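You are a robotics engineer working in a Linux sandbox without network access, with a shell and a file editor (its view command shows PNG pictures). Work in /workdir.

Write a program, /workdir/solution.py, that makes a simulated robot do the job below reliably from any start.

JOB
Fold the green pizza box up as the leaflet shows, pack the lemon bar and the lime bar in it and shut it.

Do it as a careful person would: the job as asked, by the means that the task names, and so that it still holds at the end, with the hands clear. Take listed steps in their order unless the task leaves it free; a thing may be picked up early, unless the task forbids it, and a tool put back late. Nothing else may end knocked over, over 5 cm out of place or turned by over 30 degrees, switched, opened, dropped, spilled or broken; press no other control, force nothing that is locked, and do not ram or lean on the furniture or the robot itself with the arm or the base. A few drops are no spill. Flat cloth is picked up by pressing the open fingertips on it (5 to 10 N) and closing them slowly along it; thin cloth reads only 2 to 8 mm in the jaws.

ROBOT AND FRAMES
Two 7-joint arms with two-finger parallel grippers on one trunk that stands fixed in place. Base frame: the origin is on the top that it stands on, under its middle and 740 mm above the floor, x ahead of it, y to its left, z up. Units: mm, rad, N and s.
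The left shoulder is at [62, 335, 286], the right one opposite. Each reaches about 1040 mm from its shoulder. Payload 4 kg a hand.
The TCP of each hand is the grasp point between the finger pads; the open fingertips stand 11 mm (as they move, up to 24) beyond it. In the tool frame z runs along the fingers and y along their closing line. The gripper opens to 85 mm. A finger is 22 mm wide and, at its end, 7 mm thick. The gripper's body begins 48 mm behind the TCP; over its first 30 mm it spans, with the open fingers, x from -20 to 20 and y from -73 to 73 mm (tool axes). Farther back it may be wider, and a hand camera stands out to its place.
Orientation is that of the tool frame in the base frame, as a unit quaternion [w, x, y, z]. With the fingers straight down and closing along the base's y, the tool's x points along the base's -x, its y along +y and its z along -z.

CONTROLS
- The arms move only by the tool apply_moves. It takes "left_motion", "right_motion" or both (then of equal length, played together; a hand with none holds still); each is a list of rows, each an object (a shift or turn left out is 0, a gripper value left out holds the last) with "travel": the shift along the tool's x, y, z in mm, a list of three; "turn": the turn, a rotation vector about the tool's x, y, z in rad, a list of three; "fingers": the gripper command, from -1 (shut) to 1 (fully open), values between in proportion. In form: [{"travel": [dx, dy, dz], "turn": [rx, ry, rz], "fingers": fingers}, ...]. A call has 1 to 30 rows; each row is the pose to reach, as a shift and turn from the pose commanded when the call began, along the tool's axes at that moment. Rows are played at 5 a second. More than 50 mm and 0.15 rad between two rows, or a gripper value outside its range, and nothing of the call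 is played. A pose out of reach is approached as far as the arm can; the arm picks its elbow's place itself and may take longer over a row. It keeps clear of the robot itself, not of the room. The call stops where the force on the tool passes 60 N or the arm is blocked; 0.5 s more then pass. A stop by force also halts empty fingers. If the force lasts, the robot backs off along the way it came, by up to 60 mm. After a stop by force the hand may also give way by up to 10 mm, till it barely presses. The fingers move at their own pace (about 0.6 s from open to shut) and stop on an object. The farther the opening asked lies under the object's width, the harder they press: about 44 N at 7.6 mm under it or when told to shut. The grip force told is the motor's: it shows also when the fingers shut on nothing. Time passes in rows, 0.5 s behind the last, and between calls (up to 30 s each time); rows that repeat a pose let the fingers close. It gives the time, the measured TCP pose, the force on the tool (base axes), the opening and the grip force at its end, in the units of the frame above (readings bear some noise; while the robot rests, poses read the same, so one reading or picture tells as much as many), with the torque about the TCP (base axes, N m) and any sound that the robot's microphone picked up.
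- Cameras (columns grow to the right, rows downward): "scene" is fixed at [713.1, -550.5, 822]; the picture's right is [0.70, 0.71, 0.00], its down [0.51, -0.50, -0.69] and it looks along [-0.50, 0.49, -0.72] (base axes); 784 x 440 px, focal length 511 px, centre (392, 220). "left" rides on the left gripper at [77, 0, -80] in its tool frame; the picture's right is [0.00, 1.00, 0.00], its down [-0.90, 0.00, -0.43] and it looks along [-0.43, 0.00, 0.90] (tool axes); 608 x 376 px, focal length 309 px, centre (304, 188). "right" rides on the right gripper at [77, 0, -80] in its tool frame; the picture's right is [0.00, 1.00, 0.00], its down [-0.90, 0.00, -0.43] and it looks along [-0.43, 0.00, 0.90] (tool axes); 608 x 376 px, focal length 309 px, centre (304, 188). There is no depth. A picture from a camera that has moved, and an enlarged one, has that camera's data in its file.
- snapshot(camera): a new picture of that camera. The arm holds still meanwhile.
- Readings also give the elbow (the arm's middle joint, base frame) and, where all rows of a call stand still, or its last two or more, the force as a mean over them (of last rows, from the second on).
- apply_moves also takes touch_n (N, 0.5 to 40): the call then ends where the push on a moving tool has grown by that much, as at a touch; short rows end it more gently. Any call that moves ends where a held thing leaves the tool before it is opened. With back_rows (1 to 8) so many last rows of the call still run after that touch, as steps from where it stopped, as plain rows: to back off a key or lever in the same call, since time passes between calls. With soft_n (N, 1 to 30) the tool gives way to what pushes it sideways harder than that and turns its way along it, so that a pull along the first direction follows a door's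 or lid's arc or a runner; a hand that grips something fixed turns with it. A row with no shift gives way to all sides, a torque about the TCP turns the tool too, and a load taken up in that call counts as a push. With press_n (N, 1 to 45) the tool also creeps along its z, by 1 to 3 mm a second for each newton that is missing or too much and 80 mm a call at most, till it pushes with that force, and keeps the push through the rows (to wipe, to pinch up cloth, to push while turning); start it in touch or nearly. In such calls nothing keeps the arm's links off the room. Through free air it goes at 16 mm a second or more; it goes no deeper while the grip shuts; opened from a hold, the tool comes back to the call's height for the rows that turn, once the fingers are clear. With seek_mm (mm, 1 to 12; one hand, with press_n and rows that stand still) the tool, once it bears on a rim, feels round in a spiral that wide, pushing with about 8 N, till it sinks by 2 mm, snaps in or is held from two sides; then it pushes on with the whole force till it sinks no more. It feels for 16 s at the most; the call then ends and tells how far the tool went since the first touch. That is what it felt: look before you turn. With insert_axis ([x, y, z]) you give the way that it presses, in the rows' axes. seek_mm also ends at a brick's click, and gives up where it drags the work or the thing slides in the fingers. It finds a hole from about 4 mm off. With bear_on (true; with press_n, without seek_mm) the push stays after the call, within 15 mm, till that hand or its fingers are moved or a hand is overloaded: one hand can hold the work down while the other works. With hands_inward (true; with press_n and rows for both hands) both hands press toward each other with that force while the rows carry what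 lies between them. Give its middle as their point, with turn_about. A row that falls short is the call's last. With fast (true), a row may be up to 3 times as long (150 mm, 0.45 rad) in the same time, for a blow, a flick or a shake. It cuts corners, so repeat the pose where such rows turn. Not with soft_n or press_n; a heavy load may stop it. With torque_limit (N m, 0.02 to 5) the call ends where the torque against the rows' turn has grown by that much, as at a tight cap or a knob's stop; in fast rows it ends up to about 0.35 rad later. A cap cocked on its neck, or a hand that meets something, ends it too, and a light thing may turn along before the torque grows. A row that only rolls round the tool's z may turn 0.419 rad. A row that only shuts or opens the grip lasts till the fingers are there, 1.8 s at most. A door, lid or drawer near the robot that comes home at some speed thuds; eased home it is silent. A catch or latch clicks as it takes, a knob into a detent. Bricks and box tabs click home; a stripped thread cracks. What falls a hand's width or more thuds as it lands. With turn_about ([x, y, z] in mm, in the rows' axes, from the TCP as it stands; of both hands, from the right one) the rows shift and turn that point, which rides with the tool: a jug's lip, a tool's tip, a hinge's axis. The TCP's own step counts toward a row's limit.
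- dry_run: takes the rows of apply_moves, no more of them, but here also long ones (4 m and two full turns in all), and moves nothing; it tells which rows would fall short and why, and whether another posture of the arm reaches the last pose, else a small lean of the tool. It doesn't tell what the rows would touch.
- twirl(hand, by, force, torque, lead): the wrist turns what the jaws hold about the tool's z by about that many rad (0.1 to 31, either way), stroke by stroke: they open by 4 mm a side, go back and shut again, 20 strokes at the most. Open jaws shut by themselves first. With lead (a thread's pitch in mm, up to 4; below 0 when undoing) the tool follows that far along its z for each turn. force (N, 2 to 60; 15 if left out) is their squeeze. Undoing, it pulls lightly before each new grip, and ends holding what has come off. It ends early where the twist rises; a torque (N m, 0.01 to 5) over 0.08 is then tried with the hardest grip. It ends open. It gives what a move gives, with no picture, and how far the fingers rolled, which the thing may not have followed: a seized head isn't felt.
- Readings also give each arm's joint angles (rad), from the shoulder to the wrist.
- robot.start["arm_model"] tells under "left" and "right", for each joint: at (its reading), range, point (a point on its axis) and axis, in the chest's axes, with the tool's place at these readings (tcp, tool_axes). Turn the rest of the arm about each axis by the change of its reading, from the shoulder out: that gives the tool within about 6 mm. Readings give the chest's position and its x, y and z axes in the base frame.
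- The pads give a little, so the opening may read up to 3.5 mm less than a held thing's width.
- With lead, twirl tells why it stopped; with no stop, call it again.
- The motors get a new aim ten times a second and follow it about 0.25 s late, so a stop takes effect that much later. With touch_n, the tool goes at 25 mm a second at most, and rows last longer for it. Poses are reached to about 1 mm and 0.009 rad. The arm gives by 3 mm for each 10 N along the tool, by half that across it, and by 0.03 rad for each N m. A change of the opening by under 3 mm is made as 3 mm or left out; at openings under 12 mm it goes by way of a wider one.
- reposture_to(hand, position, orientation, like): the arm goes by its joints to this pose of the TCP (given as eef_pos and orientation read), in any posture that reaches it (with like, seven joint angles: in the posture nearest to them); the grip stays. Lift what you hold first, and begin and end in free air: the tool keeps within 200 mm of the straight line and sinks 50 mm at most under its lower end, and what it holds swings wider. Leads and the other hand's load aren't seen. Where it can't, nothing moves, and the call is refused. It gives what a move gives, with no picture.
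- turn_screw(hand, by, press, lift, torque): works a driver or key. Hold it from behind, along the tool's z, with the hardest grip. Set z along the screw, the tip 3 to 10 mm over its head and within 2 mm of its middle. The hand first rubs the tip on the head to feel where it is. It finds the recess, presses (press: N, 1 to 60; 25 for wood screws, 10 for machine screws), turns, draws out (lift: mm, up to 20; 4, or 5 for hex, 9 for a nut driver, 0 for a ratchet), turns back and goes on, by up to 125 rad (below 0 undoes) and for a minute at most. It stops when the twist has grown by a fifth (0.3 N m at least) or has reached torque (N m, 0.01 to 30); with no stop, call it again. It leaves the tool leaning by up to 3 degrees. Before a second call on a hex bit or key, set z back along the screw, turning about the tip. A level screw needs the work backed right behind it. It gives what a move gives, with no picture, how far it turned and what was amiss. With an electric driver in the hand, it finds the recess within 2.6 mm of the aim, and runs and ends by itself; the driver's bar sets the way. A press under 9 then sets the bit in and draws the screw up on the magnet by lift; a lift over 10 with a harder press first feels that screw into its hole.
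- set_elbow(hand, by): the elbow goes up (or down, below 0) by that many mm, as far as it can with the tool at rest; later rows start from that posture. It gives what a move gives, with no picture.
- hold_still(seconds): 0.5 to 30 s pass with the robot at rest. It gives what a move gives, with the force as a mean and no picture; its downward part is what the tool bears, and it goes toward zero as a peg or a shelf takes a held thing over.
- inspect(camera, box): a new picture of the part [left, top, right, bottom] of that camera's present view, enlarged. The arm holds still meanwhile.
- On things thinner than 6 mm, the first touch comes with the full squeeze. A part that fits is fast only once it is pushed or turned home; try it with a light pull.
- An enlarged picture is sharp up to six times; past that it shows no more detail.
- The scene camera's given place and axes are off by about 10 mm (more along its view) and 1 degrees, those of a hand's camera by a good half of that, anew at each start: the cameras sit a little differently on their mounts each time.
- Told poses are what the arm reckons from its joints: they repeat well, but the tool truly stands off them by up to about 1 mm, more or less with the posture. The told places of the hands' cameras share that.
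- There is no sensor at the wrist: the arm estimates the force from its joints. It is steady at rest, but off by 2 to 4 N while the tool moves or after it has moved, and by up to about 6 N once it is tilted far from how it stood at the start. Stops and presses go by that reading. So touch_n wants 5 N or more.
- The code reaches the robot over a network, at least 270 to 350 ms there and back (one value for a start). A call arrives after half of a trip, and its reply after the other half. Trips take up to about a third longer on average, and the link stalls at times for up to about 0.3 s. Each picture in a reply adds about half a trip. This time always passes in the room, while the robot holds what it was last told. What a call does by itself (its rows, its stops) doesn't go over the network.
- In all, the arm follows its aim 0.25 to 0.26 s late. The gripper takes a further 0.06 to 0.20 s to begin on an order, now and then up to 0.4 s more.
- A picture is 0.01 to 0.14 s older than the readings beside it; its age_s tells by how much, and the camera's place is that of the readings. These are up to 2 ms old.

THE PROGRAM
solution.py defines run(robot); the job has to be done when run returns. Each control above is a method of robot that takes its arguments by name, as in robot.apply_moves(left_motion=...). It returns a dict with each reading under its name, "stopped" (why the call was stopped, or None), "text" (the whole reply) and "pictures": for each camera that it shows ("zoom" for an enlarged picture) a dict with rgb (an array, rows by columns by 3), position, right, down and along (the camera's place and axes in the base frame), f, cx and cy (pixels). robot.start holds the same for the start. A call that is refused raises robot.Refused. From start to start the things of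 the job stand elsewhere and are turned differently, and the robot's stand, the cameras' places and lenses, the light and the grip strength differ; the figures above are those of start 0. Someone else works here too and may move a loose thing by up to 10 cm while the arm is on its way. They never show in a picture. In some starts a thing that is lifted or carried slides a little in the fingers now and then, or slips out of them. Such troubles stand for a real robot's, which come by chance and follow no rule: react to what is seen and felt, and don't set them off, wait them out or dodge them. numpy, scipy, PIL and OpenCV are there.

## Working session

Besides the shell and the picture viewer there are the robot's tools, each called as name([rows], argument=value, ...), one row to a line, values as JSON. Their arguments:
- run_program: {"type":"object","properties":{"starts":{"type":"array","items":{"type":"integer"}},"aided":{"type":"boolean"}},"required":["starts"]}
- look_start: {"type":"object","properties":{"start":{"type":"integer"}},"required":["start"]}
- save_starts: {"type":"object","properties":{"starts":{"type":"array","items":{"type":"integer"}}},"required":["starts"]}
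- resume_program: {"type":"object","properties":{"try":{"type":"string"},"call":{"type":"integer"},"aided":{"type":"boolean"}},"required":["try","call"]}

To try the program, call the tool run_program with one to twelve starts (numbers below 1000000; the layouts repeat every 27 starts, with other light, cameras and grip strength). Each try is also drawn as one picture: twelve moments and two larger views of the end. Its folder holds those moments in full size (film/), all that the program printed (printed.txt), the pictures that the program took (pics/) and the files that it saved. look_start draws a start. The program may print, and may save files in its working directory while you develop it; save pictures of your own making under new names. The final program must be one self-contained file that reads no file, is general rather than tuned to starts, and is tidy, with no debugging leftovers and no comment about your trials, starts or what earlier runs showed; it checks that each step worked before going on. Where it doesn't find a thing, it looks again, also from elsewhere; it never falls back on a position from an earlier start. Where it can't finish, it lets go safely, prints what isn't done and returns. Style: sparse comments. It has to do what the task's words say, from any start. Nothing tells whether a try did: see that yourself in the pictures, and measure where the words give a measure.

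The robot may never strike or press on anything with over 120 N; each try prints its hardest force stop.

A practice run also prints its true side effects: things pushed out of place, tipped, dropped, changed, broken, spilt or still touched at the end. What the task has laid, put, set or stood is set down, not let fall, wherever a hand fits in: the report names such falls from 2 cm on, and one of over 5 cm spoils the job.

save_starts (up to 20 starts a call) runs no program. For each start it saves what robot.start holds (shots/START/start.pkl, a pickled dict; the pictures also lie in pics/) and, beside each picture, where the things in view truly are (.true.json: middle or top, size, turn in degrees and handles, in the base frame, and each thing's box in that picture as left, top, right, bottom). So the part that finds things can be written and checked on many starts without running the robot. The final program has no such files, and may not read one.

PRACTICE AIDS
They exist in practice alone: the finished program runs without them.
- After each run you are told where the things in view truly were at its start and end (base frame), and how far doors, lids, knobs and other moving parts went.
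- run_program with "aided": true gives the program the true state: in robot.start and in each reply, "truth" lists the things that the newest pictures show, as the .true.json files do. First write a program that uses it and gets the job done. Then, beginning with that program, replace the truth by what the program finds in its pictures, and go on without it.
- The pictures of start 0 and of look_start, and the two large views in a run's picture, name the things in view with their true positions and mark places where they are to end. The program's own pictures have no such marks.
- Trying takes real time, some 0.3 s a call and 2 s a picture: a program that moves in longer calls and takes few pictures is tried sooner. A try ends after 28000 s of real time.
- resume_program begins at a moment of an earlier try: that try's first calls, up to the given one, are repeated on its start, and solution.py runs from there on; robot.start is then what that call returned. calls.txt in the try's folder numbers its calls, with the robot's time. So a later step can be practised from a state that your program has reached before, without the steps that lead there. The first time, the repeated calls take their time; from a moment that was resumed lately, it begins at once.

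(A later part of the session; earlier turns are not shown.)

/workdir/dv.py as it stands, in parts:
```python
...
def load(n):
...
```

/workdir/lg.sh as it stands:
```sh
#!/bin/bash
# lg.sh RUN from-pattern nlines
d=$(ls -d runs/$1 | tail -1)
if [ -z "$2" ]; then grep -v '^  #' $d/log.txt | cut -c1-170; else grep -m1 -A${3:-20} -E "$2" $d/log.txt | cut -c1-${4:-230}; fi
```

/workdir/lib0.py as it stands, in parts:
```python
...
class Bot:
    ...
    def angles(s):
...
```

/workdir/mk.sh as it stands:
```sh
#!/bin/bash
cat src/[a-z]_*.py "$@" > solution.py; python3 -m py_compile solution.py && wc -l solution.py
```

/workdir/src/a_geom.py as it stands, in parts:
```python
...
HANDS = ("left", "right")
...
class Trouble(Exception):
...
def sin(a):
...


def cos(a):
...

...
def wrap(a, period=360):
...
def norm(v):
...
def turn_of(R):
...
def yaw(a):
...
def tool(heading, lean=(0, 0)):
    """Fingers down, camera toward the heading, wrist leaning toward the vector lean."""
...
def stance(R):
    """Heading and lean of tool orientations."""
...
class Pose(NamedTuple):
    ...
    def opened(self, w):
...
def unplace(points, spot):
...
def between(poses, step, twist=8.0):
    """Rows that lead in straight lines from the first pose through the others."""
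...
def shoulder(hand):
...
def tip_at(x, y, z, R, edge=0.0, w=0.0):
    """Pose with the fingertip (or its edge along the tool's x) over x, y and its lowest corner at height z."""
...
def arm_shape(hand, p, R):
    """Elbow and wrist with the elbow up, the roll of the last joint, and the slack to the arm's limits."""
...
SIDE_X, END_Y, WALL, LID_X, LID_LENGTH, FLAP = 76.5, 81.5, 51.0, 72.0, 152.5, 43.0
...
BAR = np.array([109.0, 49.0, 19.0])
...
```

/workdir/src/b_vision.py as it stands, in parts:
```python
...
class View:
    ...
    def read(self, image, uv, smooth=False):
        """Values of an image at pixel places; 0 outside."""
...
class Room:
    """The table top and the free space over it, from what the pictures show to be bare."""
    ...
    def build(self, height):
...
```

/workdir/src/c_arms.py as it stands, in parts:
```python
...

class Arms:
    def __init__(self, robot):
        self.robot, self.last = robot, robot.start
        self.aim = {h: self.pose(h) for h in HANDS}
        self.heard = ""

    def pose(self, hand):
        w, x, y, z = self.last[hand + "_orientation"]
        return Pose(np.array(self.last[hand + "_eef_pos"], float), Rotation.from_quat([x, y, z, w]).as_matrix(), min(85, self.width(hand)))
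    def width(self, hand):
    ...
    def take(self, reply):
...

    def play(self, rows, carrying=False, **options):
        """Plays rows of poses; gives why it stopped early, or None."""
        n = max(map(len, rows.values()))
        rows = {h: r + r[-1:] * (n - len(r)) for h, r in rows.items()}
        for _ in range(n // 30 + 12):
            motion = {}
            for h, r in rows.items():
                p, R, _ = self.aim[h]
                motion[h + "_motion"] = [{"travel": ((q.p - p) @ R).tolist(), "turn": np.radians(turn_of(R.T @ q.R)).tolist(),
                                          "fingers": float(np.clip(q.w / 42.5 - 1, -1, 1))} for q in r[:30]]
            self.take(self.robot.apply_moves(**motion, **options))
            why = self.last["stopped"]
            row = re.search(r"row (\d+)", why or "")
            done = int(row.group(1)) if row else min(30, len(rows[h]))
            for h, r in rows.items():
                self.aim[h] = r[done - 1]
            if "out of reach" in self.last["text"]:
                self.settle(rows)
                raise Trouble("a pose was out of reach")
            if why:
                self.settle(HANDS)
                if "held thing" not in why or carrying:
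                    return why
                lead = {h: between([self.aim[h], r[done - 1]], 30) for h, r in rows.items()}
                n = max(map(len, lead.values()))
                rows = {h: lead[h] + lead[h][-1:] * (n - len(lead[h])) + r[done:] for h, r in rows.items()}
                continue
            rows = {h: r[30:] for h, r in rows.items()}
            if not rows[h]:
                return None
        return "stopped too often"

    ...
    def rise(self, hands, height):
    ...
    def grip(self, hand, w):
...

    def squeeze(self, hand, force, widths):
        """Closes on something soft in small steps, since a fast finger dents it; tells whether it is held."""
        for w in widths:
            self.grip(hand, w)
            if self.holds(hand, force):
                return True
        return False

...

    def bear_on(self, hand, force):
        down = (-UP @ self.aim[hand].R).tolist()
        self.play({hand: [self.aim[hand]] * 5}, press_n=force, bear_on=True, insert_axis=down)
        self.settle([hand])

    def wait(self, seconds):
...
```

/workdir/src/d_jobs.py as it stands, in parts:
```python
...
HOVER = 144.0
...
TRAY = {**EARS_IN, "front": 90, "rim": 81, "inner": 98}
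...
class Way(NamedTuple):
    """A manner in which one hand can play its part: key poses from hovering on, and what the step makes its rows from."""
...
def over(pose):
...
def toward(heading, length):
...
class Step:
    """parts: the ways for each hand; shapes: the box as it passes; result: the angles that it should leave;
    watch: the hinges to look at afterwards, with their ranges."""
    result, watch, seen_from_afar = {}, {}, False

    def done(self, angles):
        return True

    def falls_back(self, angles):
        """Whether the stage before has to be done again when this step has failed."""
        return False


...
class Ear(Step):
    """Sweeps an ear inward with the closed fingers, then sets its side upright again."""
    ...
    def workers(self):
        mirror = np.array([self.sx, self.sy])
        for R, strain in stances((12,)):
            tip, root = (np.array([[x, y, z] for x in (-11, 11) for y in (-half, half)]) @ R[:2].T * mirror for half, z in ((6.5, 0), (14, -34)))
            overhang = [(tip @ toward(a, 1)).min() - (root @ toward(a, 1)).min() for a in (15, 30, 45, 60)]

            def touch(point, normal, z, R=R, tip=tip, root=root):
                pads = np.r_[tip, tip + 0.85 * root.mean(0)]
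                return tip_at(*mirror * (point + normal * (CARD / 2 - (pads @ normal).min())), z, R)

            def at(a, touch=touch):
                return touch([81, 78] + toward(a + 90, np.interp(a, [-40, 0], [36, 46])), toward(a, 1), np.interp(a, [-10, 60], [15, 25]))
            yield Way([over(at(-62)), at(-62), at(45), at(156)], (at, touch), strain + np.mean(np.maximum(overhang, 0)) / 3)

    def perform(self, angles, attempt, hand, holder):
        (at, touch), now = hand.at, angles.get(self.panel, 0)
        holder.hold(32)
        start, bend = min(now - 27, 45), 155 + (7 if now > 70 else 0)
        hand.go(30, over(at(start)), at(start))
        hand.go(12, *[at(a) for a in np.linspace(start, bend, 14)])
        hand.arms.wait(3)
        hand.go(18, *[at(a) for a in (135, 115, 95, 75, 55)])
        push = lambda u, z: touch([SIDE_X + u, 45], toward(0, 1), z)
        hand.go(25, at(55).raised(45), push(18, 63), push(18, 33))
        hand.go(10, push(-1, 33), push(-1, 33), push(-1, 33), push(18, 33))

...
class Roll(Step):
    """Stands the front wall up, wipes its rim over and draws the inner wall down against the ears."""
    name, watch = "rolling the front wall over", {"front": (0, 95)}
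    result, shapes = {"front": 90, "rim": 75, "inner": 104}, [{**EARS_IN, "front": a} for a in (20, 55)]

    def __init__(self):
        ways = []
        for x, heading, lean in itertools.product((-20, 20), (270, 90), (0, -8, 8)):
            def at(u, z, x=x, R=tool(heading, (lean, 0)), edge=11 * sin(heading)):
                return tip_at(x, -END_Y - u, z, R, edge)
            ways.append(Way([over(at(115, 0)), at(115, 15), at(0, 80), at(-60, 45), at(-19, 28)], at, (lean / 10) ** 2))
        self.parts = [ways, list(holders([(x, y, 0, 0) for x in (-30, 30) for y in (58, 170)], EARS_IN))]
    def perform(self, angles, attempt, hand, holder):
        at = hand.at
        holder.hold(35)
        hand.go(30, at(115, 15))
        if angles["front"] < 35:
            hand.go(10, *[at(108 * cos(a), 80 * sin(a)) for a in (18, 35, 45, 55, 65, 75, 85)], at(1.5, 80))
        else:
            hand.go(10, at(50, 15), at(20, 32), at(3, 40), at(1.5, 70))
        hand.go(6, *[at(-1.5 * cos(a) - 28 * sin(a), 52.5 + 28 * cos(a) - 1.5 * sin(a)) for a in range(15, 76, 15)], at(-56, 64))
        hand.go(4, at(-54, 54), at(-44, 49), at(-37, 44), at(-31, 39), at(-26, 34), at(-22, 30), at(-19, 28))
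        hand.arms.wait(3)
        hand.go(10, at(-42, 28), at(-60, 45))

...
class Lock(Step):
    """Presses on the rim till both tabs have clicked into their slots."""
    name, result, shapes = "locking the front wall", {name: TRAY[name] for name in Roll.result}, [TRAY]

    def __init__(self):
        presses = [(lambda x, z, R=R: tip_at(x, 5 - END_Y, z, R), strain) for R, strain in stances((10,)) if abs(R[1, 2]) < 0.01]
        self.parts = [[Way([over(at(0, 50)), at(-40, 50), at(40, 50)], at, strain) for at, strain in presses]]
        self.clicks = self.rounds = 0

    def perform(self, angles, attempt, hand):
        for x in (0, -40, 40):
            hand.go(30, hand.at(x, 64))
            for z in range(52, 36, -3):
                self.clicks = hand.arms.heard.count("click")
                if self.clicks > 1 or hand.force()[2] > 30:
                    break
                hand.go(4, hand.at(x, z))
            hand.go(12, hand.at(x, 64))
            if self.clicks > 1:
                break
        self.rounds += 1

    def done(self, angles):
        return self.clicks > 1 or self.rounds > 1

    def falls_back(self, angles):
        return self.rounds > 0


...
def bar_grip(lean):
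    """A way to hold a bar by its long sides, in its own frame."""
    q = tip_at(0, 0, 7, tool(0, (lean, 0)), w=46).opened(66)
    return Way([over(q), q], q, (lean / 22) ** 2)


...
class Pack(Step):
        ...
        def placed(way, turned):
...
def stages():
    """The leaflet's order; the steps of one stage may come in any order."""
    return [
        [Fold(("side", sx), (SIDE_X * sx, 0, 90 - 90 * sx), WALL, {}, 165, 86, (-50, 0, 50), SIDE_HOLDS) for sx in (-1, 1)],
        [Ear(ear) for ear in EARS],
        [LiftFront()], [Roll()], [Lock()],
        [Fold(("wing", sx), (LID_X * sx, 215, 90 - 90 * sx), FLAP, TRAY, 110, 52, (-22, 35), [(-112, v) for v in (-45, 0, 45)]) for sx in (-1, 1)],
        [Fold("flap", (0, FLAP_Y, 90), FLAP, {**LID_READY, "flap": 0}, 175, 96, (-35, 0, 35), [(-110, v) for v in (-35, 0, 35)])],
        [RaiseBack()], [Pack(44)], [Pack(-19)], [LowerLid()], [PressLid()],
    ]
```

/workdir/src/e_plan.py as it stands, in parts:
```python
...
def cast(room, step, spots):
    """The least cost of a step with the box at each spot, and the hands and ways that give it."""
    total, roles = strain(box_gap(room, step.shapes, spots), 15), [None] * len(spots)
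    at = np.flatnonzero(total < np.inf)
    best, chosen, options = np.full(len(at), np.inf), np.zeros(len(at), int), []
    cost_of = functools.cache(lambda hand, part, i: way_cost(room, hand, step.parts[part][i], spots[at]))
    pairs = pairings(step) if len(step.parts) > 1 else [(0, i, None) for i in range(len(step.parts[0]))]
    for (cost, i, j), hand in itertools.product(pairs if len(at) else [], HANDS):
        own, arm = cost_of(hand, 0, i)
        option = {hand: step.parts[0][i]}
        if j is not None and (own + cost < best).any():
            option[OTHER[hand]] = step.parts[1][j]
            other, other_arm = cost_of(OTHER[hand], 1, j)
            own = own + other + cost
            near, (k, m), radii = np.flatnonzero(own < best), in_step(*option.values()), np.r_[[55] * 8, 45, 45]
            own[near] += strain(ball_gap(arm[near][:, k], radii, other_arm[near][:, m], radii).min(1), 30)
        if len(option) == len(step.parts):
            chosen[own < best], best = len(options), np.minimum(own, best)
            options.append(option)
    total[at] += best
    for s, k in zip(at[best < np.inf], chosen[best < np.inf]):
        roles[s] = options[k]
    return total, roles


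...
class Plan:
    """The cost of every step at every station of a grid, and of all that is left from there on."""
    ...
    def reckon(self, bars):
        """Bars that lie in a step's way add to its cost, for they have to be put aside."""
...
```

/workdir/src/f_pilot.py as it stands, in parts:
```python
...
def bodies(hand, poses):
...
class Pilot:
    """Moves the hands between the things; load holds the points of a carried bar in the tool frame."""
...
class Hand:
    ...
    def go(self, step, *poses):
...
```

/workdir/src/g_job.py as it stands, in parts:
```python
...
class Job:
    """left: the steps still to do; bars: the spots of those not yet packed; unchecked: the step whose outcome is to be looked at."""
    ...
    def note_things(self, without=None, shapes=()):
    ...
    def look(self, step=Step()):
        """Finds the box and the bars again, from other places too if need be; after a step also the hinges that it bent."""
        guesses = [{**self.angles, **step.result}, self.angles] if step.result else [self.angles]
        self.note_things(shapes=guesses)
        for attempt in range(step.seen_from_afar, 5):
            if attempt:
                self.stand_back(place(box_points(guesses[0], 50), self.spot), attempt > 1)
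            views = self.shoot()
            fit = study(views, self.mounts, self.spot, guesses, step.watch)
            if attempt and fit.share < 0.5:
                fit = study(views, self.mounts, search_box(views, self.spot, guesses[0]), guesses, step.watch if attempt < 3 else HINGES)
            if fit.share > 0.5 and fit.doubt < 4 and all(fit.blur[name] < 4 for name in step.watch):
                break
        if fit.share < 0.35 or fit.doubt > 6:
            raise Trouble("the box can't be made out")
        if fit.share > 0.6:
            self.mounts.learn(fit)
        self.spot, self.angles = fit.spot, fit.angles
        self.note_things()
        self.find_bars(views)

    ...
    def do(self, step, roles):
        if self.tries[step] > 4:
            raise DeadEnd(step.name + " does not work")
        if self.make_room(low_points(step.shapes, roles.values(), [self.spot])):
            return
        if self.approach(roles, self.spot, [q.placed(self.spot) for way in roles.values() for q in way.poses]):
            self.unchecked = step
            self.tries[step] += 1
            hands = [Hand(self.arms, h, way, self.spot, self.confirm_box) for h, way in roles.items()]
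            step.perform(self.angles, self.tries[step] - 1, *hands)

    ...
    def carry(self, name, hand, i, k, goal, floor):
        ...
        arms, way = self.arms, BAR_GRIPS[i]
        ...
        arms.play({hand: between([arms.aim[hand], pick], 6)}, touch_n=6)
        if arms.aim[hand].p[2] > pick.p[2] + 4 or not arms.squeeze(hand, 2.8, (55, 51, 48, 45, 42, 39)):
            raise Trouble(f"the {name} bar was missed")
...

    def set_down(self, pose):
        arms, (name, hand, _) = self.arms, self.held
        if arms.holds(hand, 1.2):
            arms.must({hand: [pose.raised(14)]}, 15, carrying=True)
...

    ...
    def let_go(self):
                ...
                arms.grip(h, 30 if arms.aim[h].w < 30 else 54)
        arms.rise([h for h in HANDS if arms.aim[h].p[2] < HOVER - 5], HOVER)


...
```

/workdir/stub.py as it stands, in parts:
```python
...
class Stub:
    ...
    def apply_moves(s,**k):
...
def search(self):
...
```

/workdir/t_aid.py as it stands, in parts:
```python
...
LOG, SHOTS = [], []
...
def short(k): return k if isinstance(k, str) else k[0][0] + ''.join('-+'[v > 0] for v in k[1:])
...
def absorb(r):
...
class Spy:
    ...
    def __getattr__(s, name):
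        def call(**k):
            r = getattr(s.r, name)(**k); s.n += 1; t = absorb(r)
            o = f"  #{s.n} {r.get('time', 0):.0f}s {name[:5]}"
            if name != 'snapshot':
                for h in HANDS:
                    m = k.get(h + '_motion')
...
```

```bash
cd /workdir; cat > t15.py <<'E'
exec(open('dv.py').read())
spot=np.array([164,-134,227.]); st=Ear(('ear',1,-1))
def pick(part,p,h): return min(part,key=lambda w:norm(w.poses[1].p-p)+abs(wrap(stance(w.poses[1].R)[0]-h)))
w=pick(st.parts[0],[124,-82,40],90); o=pick(st.parts[1],[-4,49,29],135)
at,touch=w.at; R=o.at.placed(spot)
def seg(a,b): return np.linspace(a,b,30)
def chain(h,q): e,wr,_,_=arm_shape(h,q.p,q.R); return [seg(shoulder(h),e),seg(e,wr),seg(wr,q.p-120*q.R[:,2])]
for q in [*w.poses,touch([SIDE_X+18,45],toward(0,1),63),Pose(unplace([56,-170,89],spot),w.poses[1].R)]:
    q=q.placed(spot); A,B=chain('left',q),chain('right',R)
    print(q.p,[[int(norm(a[:,None]-b).min()) for b in B] for a in A])
E
python3 t15.py; grep -h -o '[a-z]* hand out of reach.*' runs/06*/log.txt | sed -E 's/.*\(row [0-9]+: ([^;]*);.*/\1/' | sort | uniq -c; ./lg.sh 069_start17 | grep -v '^  SEE' | grep -v '^  ~ [(c]' | grep -A30 -m1 'DO Lift' | cut -c1-130 | head -c 2200;
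```

```text
[  18.86 -168.87  144.  ] [[327, 327, 417], [165, 263, 316], [149, 273, 245]]
[  18.86 -168.87   40.06] [[299, 303, 379], [148, 269, 288], [147, 290, 226]]
[ 32.91 -98.24  47.92] [[323, 323, 412], [193, 270, 275], [193, 272, 217]]
[  97.39 -142.37   50.06] [[286, 282, 374], [122, 205, 214], [122, 208, 148]]
[  57.84 -181.86   88.06] [[295, 294, 381], [115, 232, 264], [113, 246, 197]]
[  56. -170.   89.] [[301, 299, 388], [124, 235, 265], [123, 246, 197]]
      4 joint 1 at its end (1 is at the shoulder)
      1 joint 6 at its end (1 is at the shoulder)
     48 left hand out of reach, approached as far as the arm can: row 1
     45 right hand out of reach, approached as far as the arm can: row 1
     41 the arm would meet the other arm
DO LiftFront try0 box(150 -22 12) right:(91 -170 25) h0 l(0 8) left:(0 -10 27) h0 l(0 0)
CARRY lemon left 0/0 (300 -220 -119)->(300 -280 60)
DO LiftFront try0 box(150 -23 12) right:(91 -170 25) h0 l(0 8) left:(0 -10 27) h0 l(0 0)
SEE LiftFront front=22 err([-0.8  0.9  0.7]) 
DO Roll try0 box(149 -23 12) left:(20 -208 39) h-90 l(0 0) right:(-37 170 29) h-0 l(-18 0)
TROUBLE a pose was out of reach @play<must<ease_onto<hold<perform
SEE Roll front=22 err([-0.9  0.6  0.5]) 
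DO Roll try1 box(149 -23 11) left:(23 -208 40) h-90 l(8 0) right:(-35 165 28) h135 l(-13 -13)
SEE Roll front=53 err([-0.2 -0.5  0.5]) rim:+31 inner:+40 s-:-8
DO Roll try2 box(150 -26 11) left:(-17 -208 40) h-90 l(8 0) right:(-37 170 28) h90 l(-18 0)
STANDBACK False set()
SEE Roll front=53 err([-1.1 -0.5 -0.2]) rim:+31 inner:+41
DRAG left (76 42 43) h-90 l(0 0) (135 49 14)->(210 -44 24) n11
DO Roll try3 box(208 -44 24) right:(20 -208 39) h-90 l(0 0) left:(-27 167 29) h-45 l(7 -7)
CARRY lemon left 0/0 (301 -278 -120)->(220 -320 0)
DO Roll try3 box(207 -42 24) right:(20 -208 39) h-90 l(0 0) left:(-30 166 29) h-90 l(0 -10)
STANDBACK False set()
SEE Roll front=51 err([ 0.3 -0.4  0.7]) rim:+32 inner:+43
DO Roll try4 box(176 30 30) left:(-20 -208 39) h-90 l(0 0) right:(-35 175 29) h135 l(-13 13)
TROUBLE stopped in row 14 (left hand): the arm was blocked (hand on something outside); the commanded pose is now the measured one
DO Roll try4 box(174 29 29) right:(20 -208 39) h90 l(0 0) left:(-35 165 28) h-45 l(-13 -13)
STANDBACK False set()
SEE Roll front=53 err([-3.9 -3.5  0.6]) rim:+33 inner:+43
DRAG right (76 0 43) h90 l(0 0) (125 94 41)->(150 0 24) n11
DRAG left (-76 -42 43) h-90 l(0 0) (150 0 24)->(210 -44 24) n7
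DO Roll try5 box(210 -44 24) right:(20 -208 39) h-90 l(0 0) left:(30 166 28) h0 l(0 -10)
TROUBLE rolling the front wall over does not work @do<h<advance<work
END real 934s
```

```bash
cd /workdir; c(){ sed -E 's/ apply//; s/the commanded pose.*T:/T:/; s/; the commanded pose.*//; s/ w0\/[0-9]+//g; s/hand out of reach, approached as far as the arm can/OOR/' | grep -v '^  ~\|^  SEE'; }; ./lg.sh 069_start17 'DO Roll try0' 46 300 | c | cut -c1-190
```

```text
DO Roll try0 box(149 -23 12) left:(20 -208 39) h-90 l(0 0) right:(-37 170 29) h-0 l(-18 0)
  #254 593s |l*6 p(193 105 241) F(-1 -2 0) |r F(1 2 1) 
  #255 596s |l F(-1 -2 0) |r*11 p(68 -86 240) F(0 0 2) 
  #256 600s |l*13 p(375 -122 144) F(1 -1 0) |r*13 p(78 136 144) F(-1 0 2) 
  #257 603s |l*7 p(210 -223 144) F(0 -3 0) |r F(-1 0 2) 
  #260 607s |l F(0 -3 0) |r*7 p(79 136 35) F(1 1 1) right OOR: row 6 (row 6: the arm would meet the other arm; short by 7.0 mm and 0.0 rad)
TROUBLE a pose was out of reach @play<must<ease_onto<hold<perform
  #261 610s |l F(0 -3 0) |r*4 p(79 136 144) F(1 0 1) 
SEE Roll front=22 err([-0.9  0.6  0.5]) 
DO Roll try1 box(149 -23 11) left:(23 -208 40) h-90 l(8 0) right:(-35 165 28) h135 l(-13 -13)
  #264 618s |l*20 p(213 -221 144) F(-1 -2 2) |r*20 p(82 131 144) F(0 1 1) 
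  #267 622s |l F(-1 -2 2) |r*7 p(81 130 26) F(0 -2 10) 
  #268 624s |l F(-1 -2 2) |r*5 p(81 130 26) F(-1 -8 36) 
  #271 627s |l*4 p(214 -224 41) F(-1 -2 1) |r F(-1 -8 35) 
  #272 631s |l*16 p(192 -112 106) F(2 -4 1) |r F(-1 -8 35)  T: front=85 rim=6 inner=5 box(150 -23 11)
  #273 635s |l*15 p(180 -55 90) F(0 -5 2) |r F(-1 -8 35)  T: e+-=102 front=91 rim=61 inner=18 s-=84 e--=98
  #274 639s |l*16 p(184 -82 53) F(-3 15 9) |r F(-1 -9 36)  T: e+-=90 back=-5 lid=4 rim=64 inner=116 s-=90 e--=90 box(150 -24 11)
  #275 643s hold_ |l F(-3 14 8) |r F(-1 -9 36)  T: rim=68 inner=112
  #276 645s |l*6 p(179 -51 70) F(1 -2 1) |r F(-1 -9 36)  T: back=-1 lid=1 front=52 rim=44 inner=64 e--=89 box(150 -25 11)
  #277 647s |l*4 p(179 -51 144) F(0 -2 0) |r*4 p(81 131 129) F(-1 1 0) 
SEE Roll front=53 err([-0.2 -0.5  0.5]) rim:+31 inner:+40 s-:-8
DO Roll try2 box(150 -26 11) left:(-17 -208 40) h-90 l(8 0) right:(-37 170 28) h90 l(-18 0)
  #280 652s |l*8 p(175 -232 144) F(0 -1 2) |r*8 p(79 134 144) F(-1 0 0) 
  #283 656s |l F(0 -1 2) |r*7 p(80 134 26) F(-2 -2 11) 
  #284 658s |l F(0 -1 2) |r*5 p(80 134 26) F(-2 -9 34) 
  #287 661s |l*4 p(176 -233 40) F(-1 -2 1) |r F(-2 -9 34) 
  #288 665s |l*17 p(154 -121 95) F(0 -2 0) |r F(-2 -8 34)  T: back=5 lid=5 front=74 box(149 -23 11)
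  #289 669s |l*16 p(150 -87 102) F(7 -32 15) |r F(-1 9 34)  T: e+-=114 back=15 lid=0 front=91 e--=114 box(148 -7 12)
  #290 673s |l*16 p(151 -103 55) F(3 -7 4) |r F(-1 10 33)  T: e+-=97 back=-0 e--=97 box(149 -8 12)
  #291 677s hold_ |l F(3 -8 4) |r F(-1 10 33)  T: e+-=95 e--=95
  #292 679s |l*6 p(151 -88 82) F(5 -36 10) |r F(-4 14 34)  T: e+-=113 back=9 e--=113 box(150 -2 13)
  #293 681s |l*4 p(141 -61 144) F(0 -2 0) |r*4 p(80 134 124) F(0 2 1)  T: e+-=91 back=0 front=53 e--=89 box(136 49 14)
STANDBACK False set()
  #296 688s |l*17 p(230 90 400) F(0 -3 0) |r F(0 1 2) 
  #297 693s |l F(-1 -2 1) |r*22 p(196 -180 144) F(0 3 0) 
  #298 696s |l*8 p(176 -17 330) F(1 -1 2) |r*8 p(361 -118 330) F(0 0 2) 
```

```bash
cd /workdir; c(){ sed -E 's/ apply//; s/the commanded pose.*T:/T:/; s/; the commanded pose.*//; s/ w0\/[0-9]+//g; s/hand out of reach, approached as far as the arm can/OOR/' | grep -v '^  ~\|^  SEE'; }; ./lg.sh 069_start23 | grep -v '^  ~\|^  SEE' | grep -A14 -m1 'DO Lift' | cut -c1-120;  ./lg.sh 069_start23 'DO Roll try0' 22 300 | c | cut -c1-170 | tail -13
```

```text
DO LiftFront try0 box(257 87 0) right:(-91 -174 24) h180 l(0 0) left:(0 -10 27) h0 l(0 0)
SEE LiftFront front=4 err([-1.2  0.4  0. ]) 
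DO LiftFront try1 box(255 86 0) right:(-91 -174 24) h0 l(0 0) left:(0 -10 27) h45 l(0 0)
SEE LiftFront front=22 err([0.  0.1 0.1]) 
DO Roll try0 box(258 85 1) right:(-20 -208 39) h90 l(0 0) left:(33 173 29) h-135 l(7 7)
SEE Roll front=94 err([-1.1  2.6  0. ]) inner:-62 rim:-47 front:+43
DO Lock try0 box(257 88 1) right:(-40 -76 74) h135 l(0 0)
SEE Lock  err([-0.5  3.   0. ]) inner:-62 rim:-46 front:+47
DO Roll try1 box(256 86 1) right:(-20 -208 39) h90 l(0 0) left:(33 173 29) h-135 l(7 7)
TROUBLE stopped in row 16 (right hand): the arm was blocked; the commanded pose is now the measured one @must<go<perform
STANDBACK False set()
SEE Roll front=98 err([ -2.1 -37.5   0.1]) inner:-62 rim:-46 front:+45
DO Lock try1 box(250 86 -2) right:(-40 -76 74) h90 l(0 0)
STANDBACK False set()
STANDBACK False set()
  #193 465s |l*7 p(287 261 28) F(0 -2 17) |r F(0 1 0) 
  #194 466s |l*5 p(287 261 27) F(-1 -1 35) |r F(0 1 0) 
  #197 469s |l F(-1 -1 35) |r*4 p(240 -121 38) F(1 -1 1) 
  #198 473s |l F(-1 -1 34) |r*16 p(238 -8 104) F(1 -2 0)  T: inner=5 rim=6 front=88
  #199 477s |l F(-1 -1 34) |r*15 p(238 50 88) F(1 0 1)  T: inner=9 rim=71 front=90
  #200 481s |l F(-1 -1 34) |r*16 p(238 22 56) F(0 11 6)  T: inner=107 back=-3 lid=2
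  #201 485s hold_ |l F(-1 -1 34) |r F(0 11 7) 
  #202 487s |l F(-1 -1 34) |r*6 p(236 54 68) F(1 -1 -2)  T: inner=62 rim=47 front=51 back=-1 lid=1
  #203 489s |l*4 p(288 261 133) F(0 -1 1) |r*4 p(237 54 143) F(1 0 -1) 
SEE Roll front=94 err([-1.1  2.6  0. ]) inner:-62 rim:-47 front:+43
DO Lock try0 box(257 88 1) right:(-40 -76 74) h135 l(0 0)
  #206 494s |l*9 p(215 223 330) F(1 0 0) |r*9 p(258 11 144) F(0 1 -1) 
  #209 497s |l F(1 0 0) |r*2 p(258 11 88) F(0 0 0)  T: inner=64 rim=48 front=50
```

```bash
cd /workdir; for r in 069_start0 069_start8 069_start9 069_start21 069_start2 067_start0 067_start4 067_start38 067_start41 067_start21; do python3 - runs/$r <<'E'
import re,sys
L=open(sys.argv[1]+'/log.txt').read().split('\n')
for i,l in enumerate(L):
    if l.startswith('DO Roll'):
        j=next((k for k in range(i+1,len(L)) if not L[k].startswith('  ')),len(L)); seg=L[i+1:j]
        k=[n for n,s in enumerate(seg) if 'hold_' in s]
        if k:
            hand=l.split(') ')[1][0]; o=[]
            for s in seg[k[0]-2:k[0]+2]:
                F=re.search(r'\|'+hand+r'[^|]*?F\(([^)]*)\)',s)[1]; t=s.split('T:')[1] if 'T:' in s else ''
                o.append(f"F({F}) "+' '.join(re.findall(r'(?:front|rim|inner)=\d+',t))+' click'*s.count('click'))
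            print(sys.argv[1][5:],re.search(r'\(([^)]*)\) (h\S+ l\([^)]*\))',l.split(') ',1)[1])[0],' > '.join(o))
E
done
```

```text
069_start0 (-20 -208 39) h90 l(0 0) F(2 1 2) front=90 rim=71 inner=11 > F(0 -14 7) rim=75 inner=105 > F(0 -14 7) rim=78 inner=102 > F(0 0 1) inner=100
069_start8 (-20 -208 39) h90 l(0 0) F(-1 1 1) inner=10 rim=70 front=90 > F(-1 -13 4) inner=114 rim=65 > F(-1 -13 3) inner=111 rim=69 > F(0 0 0) inner=109
069_start9 (-20 -208 39) h90 l(0 0) F(0 2 3) inner=9 rim=71 front=90 > F(-4 -12 6) inner=108 rim=72 > F(-3 -12 6) inner=104 rim=76 > F(-1 1 0) inner=102 rim=78
069_start21 (-23 -208 40) h-90 l(-8 0) F(1 0 1) front=90 rim=68 inner=10 > F(0 -15 6) inner=111 > F(0 -15 3) rim=72 inner=108 > F(0 -2 0) inner=106
069_start2 (23 -208 40) h-90 l(8 0) F(0 -2 4) inner=11 rim=68 front=90 > F(-5 18 11) inner=110 rim=70 > F(-5 18 10) inner=104 rim=76 > F(-2 0 0) inner=103
067_start0 (-20 -208 39) h90 l(0 0) F(-1 2 2) front=90 rim=69 inner=10 > F(-1 -15 7) rim=72 inner=108 > F(0 -14 6) rim=76 inner=104 > F(0 0 1) inner=102
067_start4 (-20 -208 39) h90 l(0 0) F(0 2 3) inner=10 rim=70 front=90 > F(-4 -15 5) inner=114 rim=66 > F(-4 -15 4) inner=110 rim=70 > F(0 1 0) inner=107 rim=72
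067_start38 (-20 -208 39) h90 l(0 0) F(-1 3 1) inner=10 front=90 rim=70 > F(-5 -10 4) inner=111 > F(-5 -10 4) inner=108 rim=72 > F(0 1 -1) inner=106 rim=73
067_start41 (-20 -208 39) h90 l(0 0) F(2 1 0) inner=9 rim=69 front=90 > F(2 -16 4) inner=113 rim=66 > F(2 -16 4) inner=110 rim=70 > F(2 1 0) inner=107 rim=72
067_start21 (-23 -208 40) h-90 l(-8 0) F(0 0 0) front=90 rim=70 inner=9 > F(-1 -15 7) rim=73 inner=107 > F(0 -15 6) rim=78 inner=103 > F(0 -2 0) inner=101
```

```bash
cd /workdir
cat x_base.py | head -c 1800; echo ------; cat x2.py | head -c 1200
```

```text
import types
def rig(robot):
    R = Spy(robot); A = Arms(R); R.snapshot(camera='left'); R.snapshot(camera='right')
    P = Pilot.__new__(Pilot); P.arms = A
    for h in HANDS: A.aim[h] = A.aim[h].opened(0 if A.width(h) < 3 else round(A.width(h)))
    return R, A, P
def pick(step, part, p, heading, lean=None):
    def d(w):
        q = w.poses[1]; hd, ln = stance(q.R)
        return norm(q.p[:2] - p[:2]) + abs(wrap(hd - heading)) + (0 if lean is None else 3 * norm(ln - lean))
    return min(step.parts[part], key=d)
def experiment(f):
    def run(robot):
        try: f(*rig(robot))
        except Exception: LOG.append(traceback.format_exc()[-400:])
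        flush()
    return run
------

@experiment
def run(R, A, P):
    def say(t): LOG.append(f"{t}: w {A.width('right'):.1f} f {A.last['right_gripper_force']:.1f} F{np.round(A.force('right'),1)}")
    A.aim['right'] = A.aim['right'].opened(66)
    LOG.append(str([t for t in R.snapshot(camera='right')['truth'] if 'lemon' in t['name']])); LOG.append(str(list(A.last['pictures'])))
    for w in (52, 48, 45, 60, 45, 60, 44, 60, 43, 60, 44, 60, 42, 60, 44, 60, 41, 60, 44, 60):
        A.grip('right', w); say(w)
        if w < 46: A.wait(6); say('  later')
    LOG.append(str(list(A.last['pictures'])))
    LOG.append(str([t for t in R.snapshot(camera='right')['truth'] if 'lemon' in t['name']]))
```

```bash
cd /workdir; cat > t15.py <<'E'
exec(open('dv.py').read())
def seg(a,b): return np.linspace(a,b,30)
def chain(h,q): e,wr,_,_=arm_shape(h,q.p,q.R); return [seg(shoulder(h),e),seg(e,wr),seg(wr,q.p-120*q.R[:,2])]
for lean,z in (((-18,0),35),((-18,0),144),((-13,-13),26)):
    L=Pose(np.array([210,-223,144.]),yaw(12)@tool(-90)); R=Pose(np.array([79,136,z*1.]),yaw(12)@tool(0,lean))
    A,B=chain('left',L),chain('right',R); print([[int(norm(a[:,None]-b).min()) for b in B] for a in A])
E
python3 t15.py
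cat > rs.py <<'E'
# rs.py RUN CALL STAGE [snippet] : patch that restores the job's state for resume_program
import sys,pickle,base64,zlib
run,call,stage=sys.argv[1],int(sys.argv[2]),sys.argv[3]
S=[s for s in pickle.load(open(f'runs/{run}/shots.pkl','rb')) if s['call']<=call][-1]
st={k:S[k] for k in ('mounts','trust','spot','angles','bars')}; st['room']=pickle.load(open(f'runs/{run}/room.pkl','rb'))
open('t_res.py','w').write(f'''
import base64, zlib
ST = pickle.loads(zlib.decompress(base64.b64decode({base64.b64encode(zlib.compress(pickle.dumps(st)))!r})))
def survey(self):
    self.room = Room.__new__(Room); self.room.build(ST['room']['height']); self.room.table = ST['room']['table']
    self.mounts.errors, self.mounts.trust, self.spot, self.angles, self.bars = (ST[k] for k in ('mounts', 'trust', 'spot', 'angles', 'bars'))
    steps = list(itertools.chain(*self.order)); k = [type(s).__name__ + (short(s.panel) if hasattr(s, 'panel') else '') for s in steps].index({stage!r})
    self.left = frozenset(steps[k:]); step = steps[k]
    for h in HANDS: self.arms.aim[h] = self.arms.aim[h].opened(0 if self.arms.width(h) < 3 else round(self.arms.width(h)))
    self.plan, self.pilot = Plan(self.room, self.spot, self.order), Pilot(self.arms, self.room)
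    self.unchecked = Step(); self.plan.reckon(self.bars.values()); self.note_things()
    {sys.argv[4] if len(sys.argv)>4 else ''}
Job.survey = survey
''')
print(S['call'],S['spot'].round(),{k:round(v) for k,v in S['angles'].items()})
E
python3 - <<'E'
import re
def sub(f,a,b,n=1):
    s=open(f).read(); assert s.count(a)>=1,(f,a); open(f,'w').write(s.replace(a,b) if n==0 else s.replace(a,b,n))
D='src/d_jobs.py'
sub(D,'''    """parts: the ways for each hand; shapes: the box as it passes; result: the angles that it should leave;
    watch: the hinges to look at afterwards, with their ranges."""
    result, watch, seen_from_afar = {}, {}, False''','''    """parts: the ways for each hand; shapes: the box as it passes; result: the angles that it should leave;
    relapse: those that it may spring back to; watch: the hinges to look at afterwards, with their ranges."""
    result, relapse, watch, seen_from_afar = {}, {}, {}, False''')
sub(D,'''            yield Way([over(at(-62)), at(-62), at(45), at(156)], (at, touch), strain + np.mean(np.maximum(overhang, 0)) / 3)''',
'''
            def push(u, z, touch=touch):
                return touch([SIDE_X + u, 45], toward(0, 1), z)
            poses = [over(at(-62)), at(-62), at(45), at(156), push(18, 63)]
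            yield Way(poses, (at, push), strain + np.mean(np.maximum(overhang, 0)) / 3)''')
sub(D,"(at, touch), now = hand.at","(at, push), now = hand.at")
sub(D,"        push = lambda u, z: touch([SIDE_X + u, 45], toward(0, 1), z)\n","")
sub(D,'''    name, watch = "rolling the front wall over", {"front": (0, 95)}
''','''    name, watch, relapse = "rolling the front wall over", {"front": (0, 95)}, {"front": 52, "rim": 45, "inner": 63}
''')
a=open(D).read(); i=a.index('        if angles["front"] < 35:'); j=a.index('        hand.arms.wait(3)\n        hand.go(10, at(-42, 28)')
open(D,'w').write(a[:i]+'''        if angles.get("rim", 0) > 25:
            hand.go(8, at(50, 15), at(20, 32), at(3, 42), at(1, 53), at(-4, 58), at(-27, 57), at(-50, 50))
        else:
            hand.go(10, *[at(108 * cos(a), 80 * sin(a)) for a in (18, 35, 45, 55, 65, 75, 85)], at(1.5, 80))
            hand.go(6, *[at(-1.5 * cos(a) - 28 * sin(a), 52.5 + 28 * cos(a) - 1.5 * sin(a)) for a in range(15, 76, 15)], at(-56, 64), at(-54, 54))
        hand.go(4, at(-44, 49), at(-37, 44), at(-31, 39), at(-26, 34), at(-22, 30), at(-18, 27), at(-16, 23), at(-16, 17))
'''+a[j:].replace("at(-42, 28), at(-60, 45)","at(-42, 19), at(-60, 45)"))
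sub(D,'''    name, result, shapes = "locking the front wall", {name: TRAY[name] for name in Roll.result}, [TRAY]
''','''    name, result, shapes = "locking the front wall", {name: TRAY[name] for name in Roll.result}, [TRAY]
    relapse = Roll.relapse
''')
sub(D,"return self.clicks > 1 or self.rounds > 1","return self.clicks > 1 or self.clicks > 0 and self.rounds > 1")
sub(D,"110, 52, (-22, 35), [","110, 52, sx * np.array([-20, 8, 35]), [")
sub(D,'''    q = tip_at(0, 0, 7, tool(0, (lean, 0)), w=46).opened(66)''','''    q = tip_at(0, 0, 5, tool(0, (lean, 0)), w=46).opened(66)''')
G='src/g_job.py'
sub(G,'''guesses = [{**self.angles, **step.result}, self.angles] if step.result else [self.angles]''','''guesses = [{**self.angles, **outcome} for outcome in (step.result, step.relapse) if outcome] + [self.angles]''')
sub(G,'''            self.unchecked = step
            self.tries[step] += 1
''','''            self.arms.rehearse({h: [q.placed(self.spot) for q in way.poses] for h, way in roles.items()})
            self.unchecked = step
            self.tries[step] += 1
''')
sub(G,"not arms.squeeze(hand, 2.8, (55, 51, 48, 45, 42, 39)):","not arms.squeeze(hand, BAR[1]):")
sub(G,"arms.holds(hand, 1.2)","arms.holds(hand)",0)
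sub(G,'''        arms.rise([h for h in HANDS if arms.aim[h].p[2] < HOVER - 5], HOVER)''','''        for hands in HANDS, HANDS[:1], HANDS[1:]:
            with contextlib.suppress(Trouble):
                arms.rise([h for h in hands if arms.aim[h].p[2] < HOVER - 20], HOVER)''')
C='src/c_arms.py'
a=open(C).read(); i=a.index('    def squeeze('); j=a.index('    def bear_on')
open(C,'w').write(a[:i]+'''    def squeeze(self, hand, width):
        """Closes on something soft just enough to lift it, since a deeper stroke dents it; tells whether it is held."""
        for depth in 2.7, 2.7, 3.2, 3.7, 4.5, 5.5, 7:
            self.grip(hand, width + 2)
            self.grip(hand, width - depth)
            if self.holds(hand, 0.6):
                return True
        return False

    def holds(self, hand, force=0.25):
        return self.last[hand + "_gripper_force"] > force

'''+a[j:])
sub(C,'''            motion = {}
            for h, r in rows.items():
                p, R, _ = self.aim[h]
                motion[h + "_motion"] = [{"travel": ((q.p - p) @ R).tolist(), "turn": np.radians(turn_of(R.T @ q.R)).tolist(),
                                          "fingers": float(np.clip(q.w / 42.5 - 1, -1, 1))} for q in r[:30]]
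            self.take(self.robot.apply_moves(**motion, **options))''','''            self.take(self.robot.apply_moves(**self.motion(rows), **options))''')
sub(C,'''    def play(self, rows''','''    def motion(self, rows):
        def row(a, b):
            return {"travel": ((b.p - a.p) @ a.R).tolist(), "turn": np.radians(turn_of(a.R.T @ b.R)).tolist(),
                    "fingers": float(np.clip(b.w / 42.5 - 1, -1, 1))}
        return {h + "_motion": [row(self.aim[h], q) for q in r[:30]] for h, r in rows.items()}

    def rehearse(self, rows):
        text = self.robot.dry_run(**self.motion(evened(rows)))["text"]
        print("DRY", text[:300])
        if "short by" in text:
            raise Trouble("a pose would be out of reach")

    def play(self, rows''')
sub(C,'''        n = max(map(len, rows.values()))
        rows = {h: r + r[-1:] * (n - len(r)) for h, r in rows.items()}
        for _ in range(n // 30 + 12):''','''        rows = evened(rows)
        for _ in range(max(map(len, rows.values())) // 30 + 12):''')
sub(C,'''                lead = {h: between([self.aim[h], r[done - 1]], 30) for h, r in rows.items()}
                n = max(map(len, lead.values()))
                rows = {h: lead[h] + lead[h][-1:] * (n - len(lead[h])) + r[done:] for h, r in rows.items()}''','''                lead = evened({h: between([self.aim[h], r[done - 1]], 30) for h, r in rows.items()})
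                rows = {h: lead[h] + r[done:] for h, r in rows.items()}''')
sub(C,'''class Arms:''','''def evened(rows):
    n = max(map(len, rows.values()))
    return {h: r + r[-1:] * (n - len(r)) for h, r in rows.items()}


class Arms:''')
sub('src/f_pilot.py','''        n = max(map(len, rows.values()))
        left, right = (bodies(h, rows[h] + rows[h][-1:] * (n - len(rows[h]))) for h in HANDS)''','''        left, right = (bodies(h, evened(rows)[h]) for h in HANDS)''')
sub('t_aid.py',"            r = getattr(s.r, name)(**k); s.n += 1; t = absorb(r)\n","            r = getattr(s.r, name)(**k); s.n += 1; t = absorb(r)\n            if name == 'dry_run': LOG.append('  #dry ' + r['text'][:300].replace('\\n', ' ')); return r\n")
E
./mk.sh; cat dl.py | head -c 1500
```

```text
[[161, 153, 168], [149, 143, 306], [164, 295, 397]]
[[210, 133, 131], [160, 143, 222], [164, 284, 389]]
[[156, 144, 196], [137, 123, 277], [157, 269, 332]]
1979 solution.py
exec(open('dv.py').read())
from PIL import Image
def shots_of(run):
    d=sorted(glob.glob(f'runs/{run}'))[-1]; S=pickle.load(open(d+'/shots.pkl','rb')); F=sorted((f for f in glob.glob(d+'/pics/*.png') if '/000_' not in f),key=lambda f:int(f.split('/')[-1].split('_')[0]))
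    k=0
    for s in S:
        s['files']=F[k:k+len(s['told'])]; k+=len(s['told'])
    return S
def views_of(s,mounts=None):
    balls=robot_balls(s['last'],{h:rpose(s['last'],h) for h in HANDS}); V=[]
    for f,(told,fl,c) in zip(s['files'],s['told']):
        h=f.split('_')[-1][:-4]; pic=dict(rgb=np.array(Image.open(f).convert('RGB')),position=told[0],right=told[1][0],down=told[1][1],along=told[1][2],f=fl,cx=c[0]+.5,cy=c[1]+.5)
        V.append(View(pic,h,(mounts or mounts_of(s)).errors[HANDS.index(h)],balls))
    return V
def wire(v,spot,angles,k=1,gain=None):
    im=v.rgb.copy(); im*=gain or min(3,105/im.mean()); im[v.open==0]*=.6; im=cv2.resize(im.clip(0,255).astype('u1'),None,fx=k,fy=k,interpolation=cv2.INTER_CUBIC)
    if spot is not None:
      for name,(R,t) in folded(angles).items():
        P=place(PANELS[name][1]@R.T+t,spot)
        if (((P-v.frame()[0])@v.frame()[1][2])>10).all(): cv2.polylines(im,[np.round((v.project(P)+.5)*k*8).clip(-3e4,3e4).astype(np.int32)],True,(255,60,60),1,cv2.LINE_AA,3)
    return im
def sheet(ims,cols,name='v/m.png',scale=1):
    ims=list(ims)
    while len(ims)%cols: ims.append(ims[0]*0)
    im=np.vstack([np.hstack(ims[i:i+cols]) for i in range(0,len(ims),cols)]); cv
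```

```bash
cd /workdir; cat > rs.py <<'E'
# rs.py RUN:CALL:STAGE[:snippet] ... : patch that restores the job's state for resume_program
import sys,pickle,base64,zlib
ALL={}
for arg in sys.argv[1:]:
    run,call,stage,*snip=arg.split(':',3); call=int(call)
    S=[s for s in pickle.load(open(f'runs/{run}/shots.pkl','rb')) if s['call']<=call][-1]
    st={k:S[k] for k in ('mounts','trust','spot','angles','bars')}; st['room']=pickle.load(open(f'runs/{run}/room.pkl','rb')); st['stage']=stage; st['snip']=''.join(snip)
    t=float([l for l in open(f'runs/{run}/calls.txt') if l.split()[0]==str(call)][0].split()[1]); ALL[t]=st
    print(run,t,S['call'],S['spot'].round(),{k:round(v) for k,v in S['angles'].items() if isinstance(k,str)})
open('t_res.py','w').write(f'''
import base64, zlib
ALL = pickle.loads(zlib.decompress(base64.b64decode({base64.b64encode(zlib.compress(pickle.dumps(ALL)))!r})))
def survey(self):
    ST = ALL[min(ALL, key=lambda t: abs(t - self.arms.last['time']))]; pickle.dump(ST['room'], open('room.pkl', 'wb'))
    self.room = Room.__new__(Room); self.room.build(ST['room']['height']); self.room.table = ST['room']['table']
    self.mounts.errors, self.mounts.trust, self.spot, self.angles, self.bars = (ST[k] for k in ('mounts', 'trust', 'spot', 'angles', 'bars'))
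    steps = list(itertools.chain(*self.order)); k = [type(s).__name__ + (short(s.panel) if hasattr(s, 'panel') else '') for s in steps].index(ST['stage'])
    self.left = frozenset(steps[k:]); step = steps[k]
    for h in HANDS: self.arms.aim[h] = self.arms.aim[h].opened(0 if self.arms.width(h) < 3 else round(self.arms.width(h)))
    self.plan, self.pilot = Plan(self.room, self.spot, self.order), Pilot(self.arms, self.room)
    self.unchecked = Step(); self.plan.reckon(self.bars.values()); self.note_things()
    exec(ST['snip'])
Job.survey = survey
''')
E
sed -i 's/np.r_\[\[55\] \* 8, 45, 45\]/np.r_[[57] * 8, 45, 45]/; s/other_arm\[near\]\[:, m\], radii).min(1), 30)/other_arm[near][:, m], radii).min(1), 55)/' src/e_plan.py
python3 rs.py 069_start17:277:Roll:self.unchecked=step 069_start23:203:Roll:self.unchecked=step && ./mk.sh t_aid.py t_res.py
```

```text
069_start17 646.6 270 [149. -24.  11.] {'front': 22}
069_start23 488.6 196 [257.  86.   1.] {'front': 23}
2085 solution.py
```

resume_program(try="069_start23", call=203, aided=true)

```text
start 23: the program ran to its end; ended at 524 s after 3 calls; force stops 0; side effects: none; picture: runs/073_start23/film.png
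truly, at the start (base frame, mm): green pizza box middle [179.0, 78.0, 2.0], turned 36.0 degrees; lemon bar middle [-1.0, -163.0, 10.0], turned 154.0 degrees; green pizza box inside top [178.0, 79.0, 3.0], turned 36.0 degrees; lime bar middle [140.0, -189.0, 10.0], turned 177.0 degrees; leaflet middle [477.0, 81.0, 133.0], turned -91.0 degrees; green pizza box right front ear middle [324.0, 50.0, 2.0], turned to -0.0 degrees (shut 90.0, open 0.0); green pizza box inner wall middle [275.0, -56.0, 2.0], turned to 0.0 degrees (shut 90.0, open 0.0); green pizza box wall top middle [258.0, -33.0, 2.0], turned to -0.0 degrees (shut 90.0, open 0.0); green pizza box front wall middle [241.0, -10.0, 2.0], turned to -0.0 degrees (shut 90.0, open 0.0); green pizza box right side middle [262.0, 137.0, 2.0], turned to -0.0 degrees (shut 90.0, open 0.0); loaf tin middle [495.0, -280.0, 35.0], turned -84.0 degrees; green pizza box left front ear middle [158.0, -69.0, 2.0], turned to -0.0 degrees (shut 90.0, open 0.0); green pizza box left side middle [96.0, 18.0, 2.0], turned to -0.0 degrees (shut 90.0, open 0.0); green pizza box right back ear middle [200.0, 224.0, 2.0], turned to 0.0 degrees (shut 90.0, open 0.0); green pizza box back wall middle [116.0, 165.0, 2.0], turned to -0.0 degrees (shut 90.0, open 0.0)
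truly, at the end (base frame, mm): green pizza box middle [258.0, 85.0, 2.0], turned 1.0 degrees; lemon bar middle [-1.0, -163.0, 10.0], turned 154.0 degrees; green pizza box inside top [258.0, 87.0, 3.0], turned 1.0 degrees; lime bar middle [140.0, -189.0, 10.0], turned 177.0 degrees; green pizza box wall top middle [260.0, -28.0, 45.0], turned to 46.9 degrees (shut 90.0, open 0.0); green pizza box inner wall middle [260.0, -4.0, 57.0], turned to 62.1 degrees (shut 90.0, open 0.0); green pizza box lid middle [254.0, 295.0, 2.0], turned to 0.7 degrees (shut 90.0, open 0.0); green pizza box right back ear middle [304.0, 164.0, 27.0], turned to 90.0 degrees (shut 90.0, open 0.0); green pizza box right lid wing middle [345.0, 300.0, 2.0], turned to 0.4 degrees (shut 90.0, open 0.0); green pizza box back wall middle [256.0, 193.0, 2.0], turned to -1.0 degrees (shut 90.0, open 0.0); green pizza box front wall middle [260.0, -12.0, 21.0], turned to 51.1 degrees (shut 90.0, open 0.0); green pizza box left back ear middle [209.0, 162.0, 27.0], turned to 90.0 degrees (shut 90.0, open 0.0); green pizza box left lid wing middle [162.0, 296.0, 2.0], turned to 0.2 degrees (shut 90.0, open 0.0); green pizza box lid flap middle [252.0, 392.0, 2.0], turned to 0.1 degrees (shut 90.0, open 0.0); green pizza box right side middle [334.0, 87.0, 28.0], turned to 90.5 degrees (shut 90.0, open 0.0); green pizza box left side middle [182.0, 84.0, 28.0], turned to 91.4 degrees (shut 90.0, open 0.0)
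truly, parts that move: green pizza box right front ear turns from 90 (shut) to 0 (open) degrees: -0 at the start, -72.5 to 157.5 on the way, 88.8 at the end; green pizza box inner wall turns from 90 (shut) to 0 (open) degrees: 0 at the start, -0.1 to 107.5 on the way, 62.1 at the end; green pizza box wall top turns from 90 (shut) to 0 (open) degrees: -0 at the start, -0.5 to 70.8 on the way, 46.9 at the end; green pizza box front wall turns from 90 (shut) to 0 (open) degrees: -0 at the start, -0 to 90.5 on the way, 51.1 at the end; green pizza box right side turns from 90 (shut) to 0 (open) degrees: -0 at the start, -0 to 159.1 on the way, 90.5 at the end; green pizza box left front ear turns from 90 (shut) to 0 (open) degrees: -0 at the start, -64.6 to 157 on the way, 89 at the end; green pizza box left side turns from 90 (shut) to 0 (open) degrees: -0 at the start, -0 to 156.6 on the way, 91.4 at the end; green pizza box right back ear turns from 90 (shut) to 0 (open) degrees: 0 at the start, -72.5 to 157.2 on the way, 90 at the end
step) for h, way in ways.items()}, carrying)
  File "solution.py", line 725, in play
    done = int(row.group(1)) if row else min(30, len(rows[h]))
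                                                          ^
UnboundLocalError: cannot access local variable 'h' where it is not associated with a value
```

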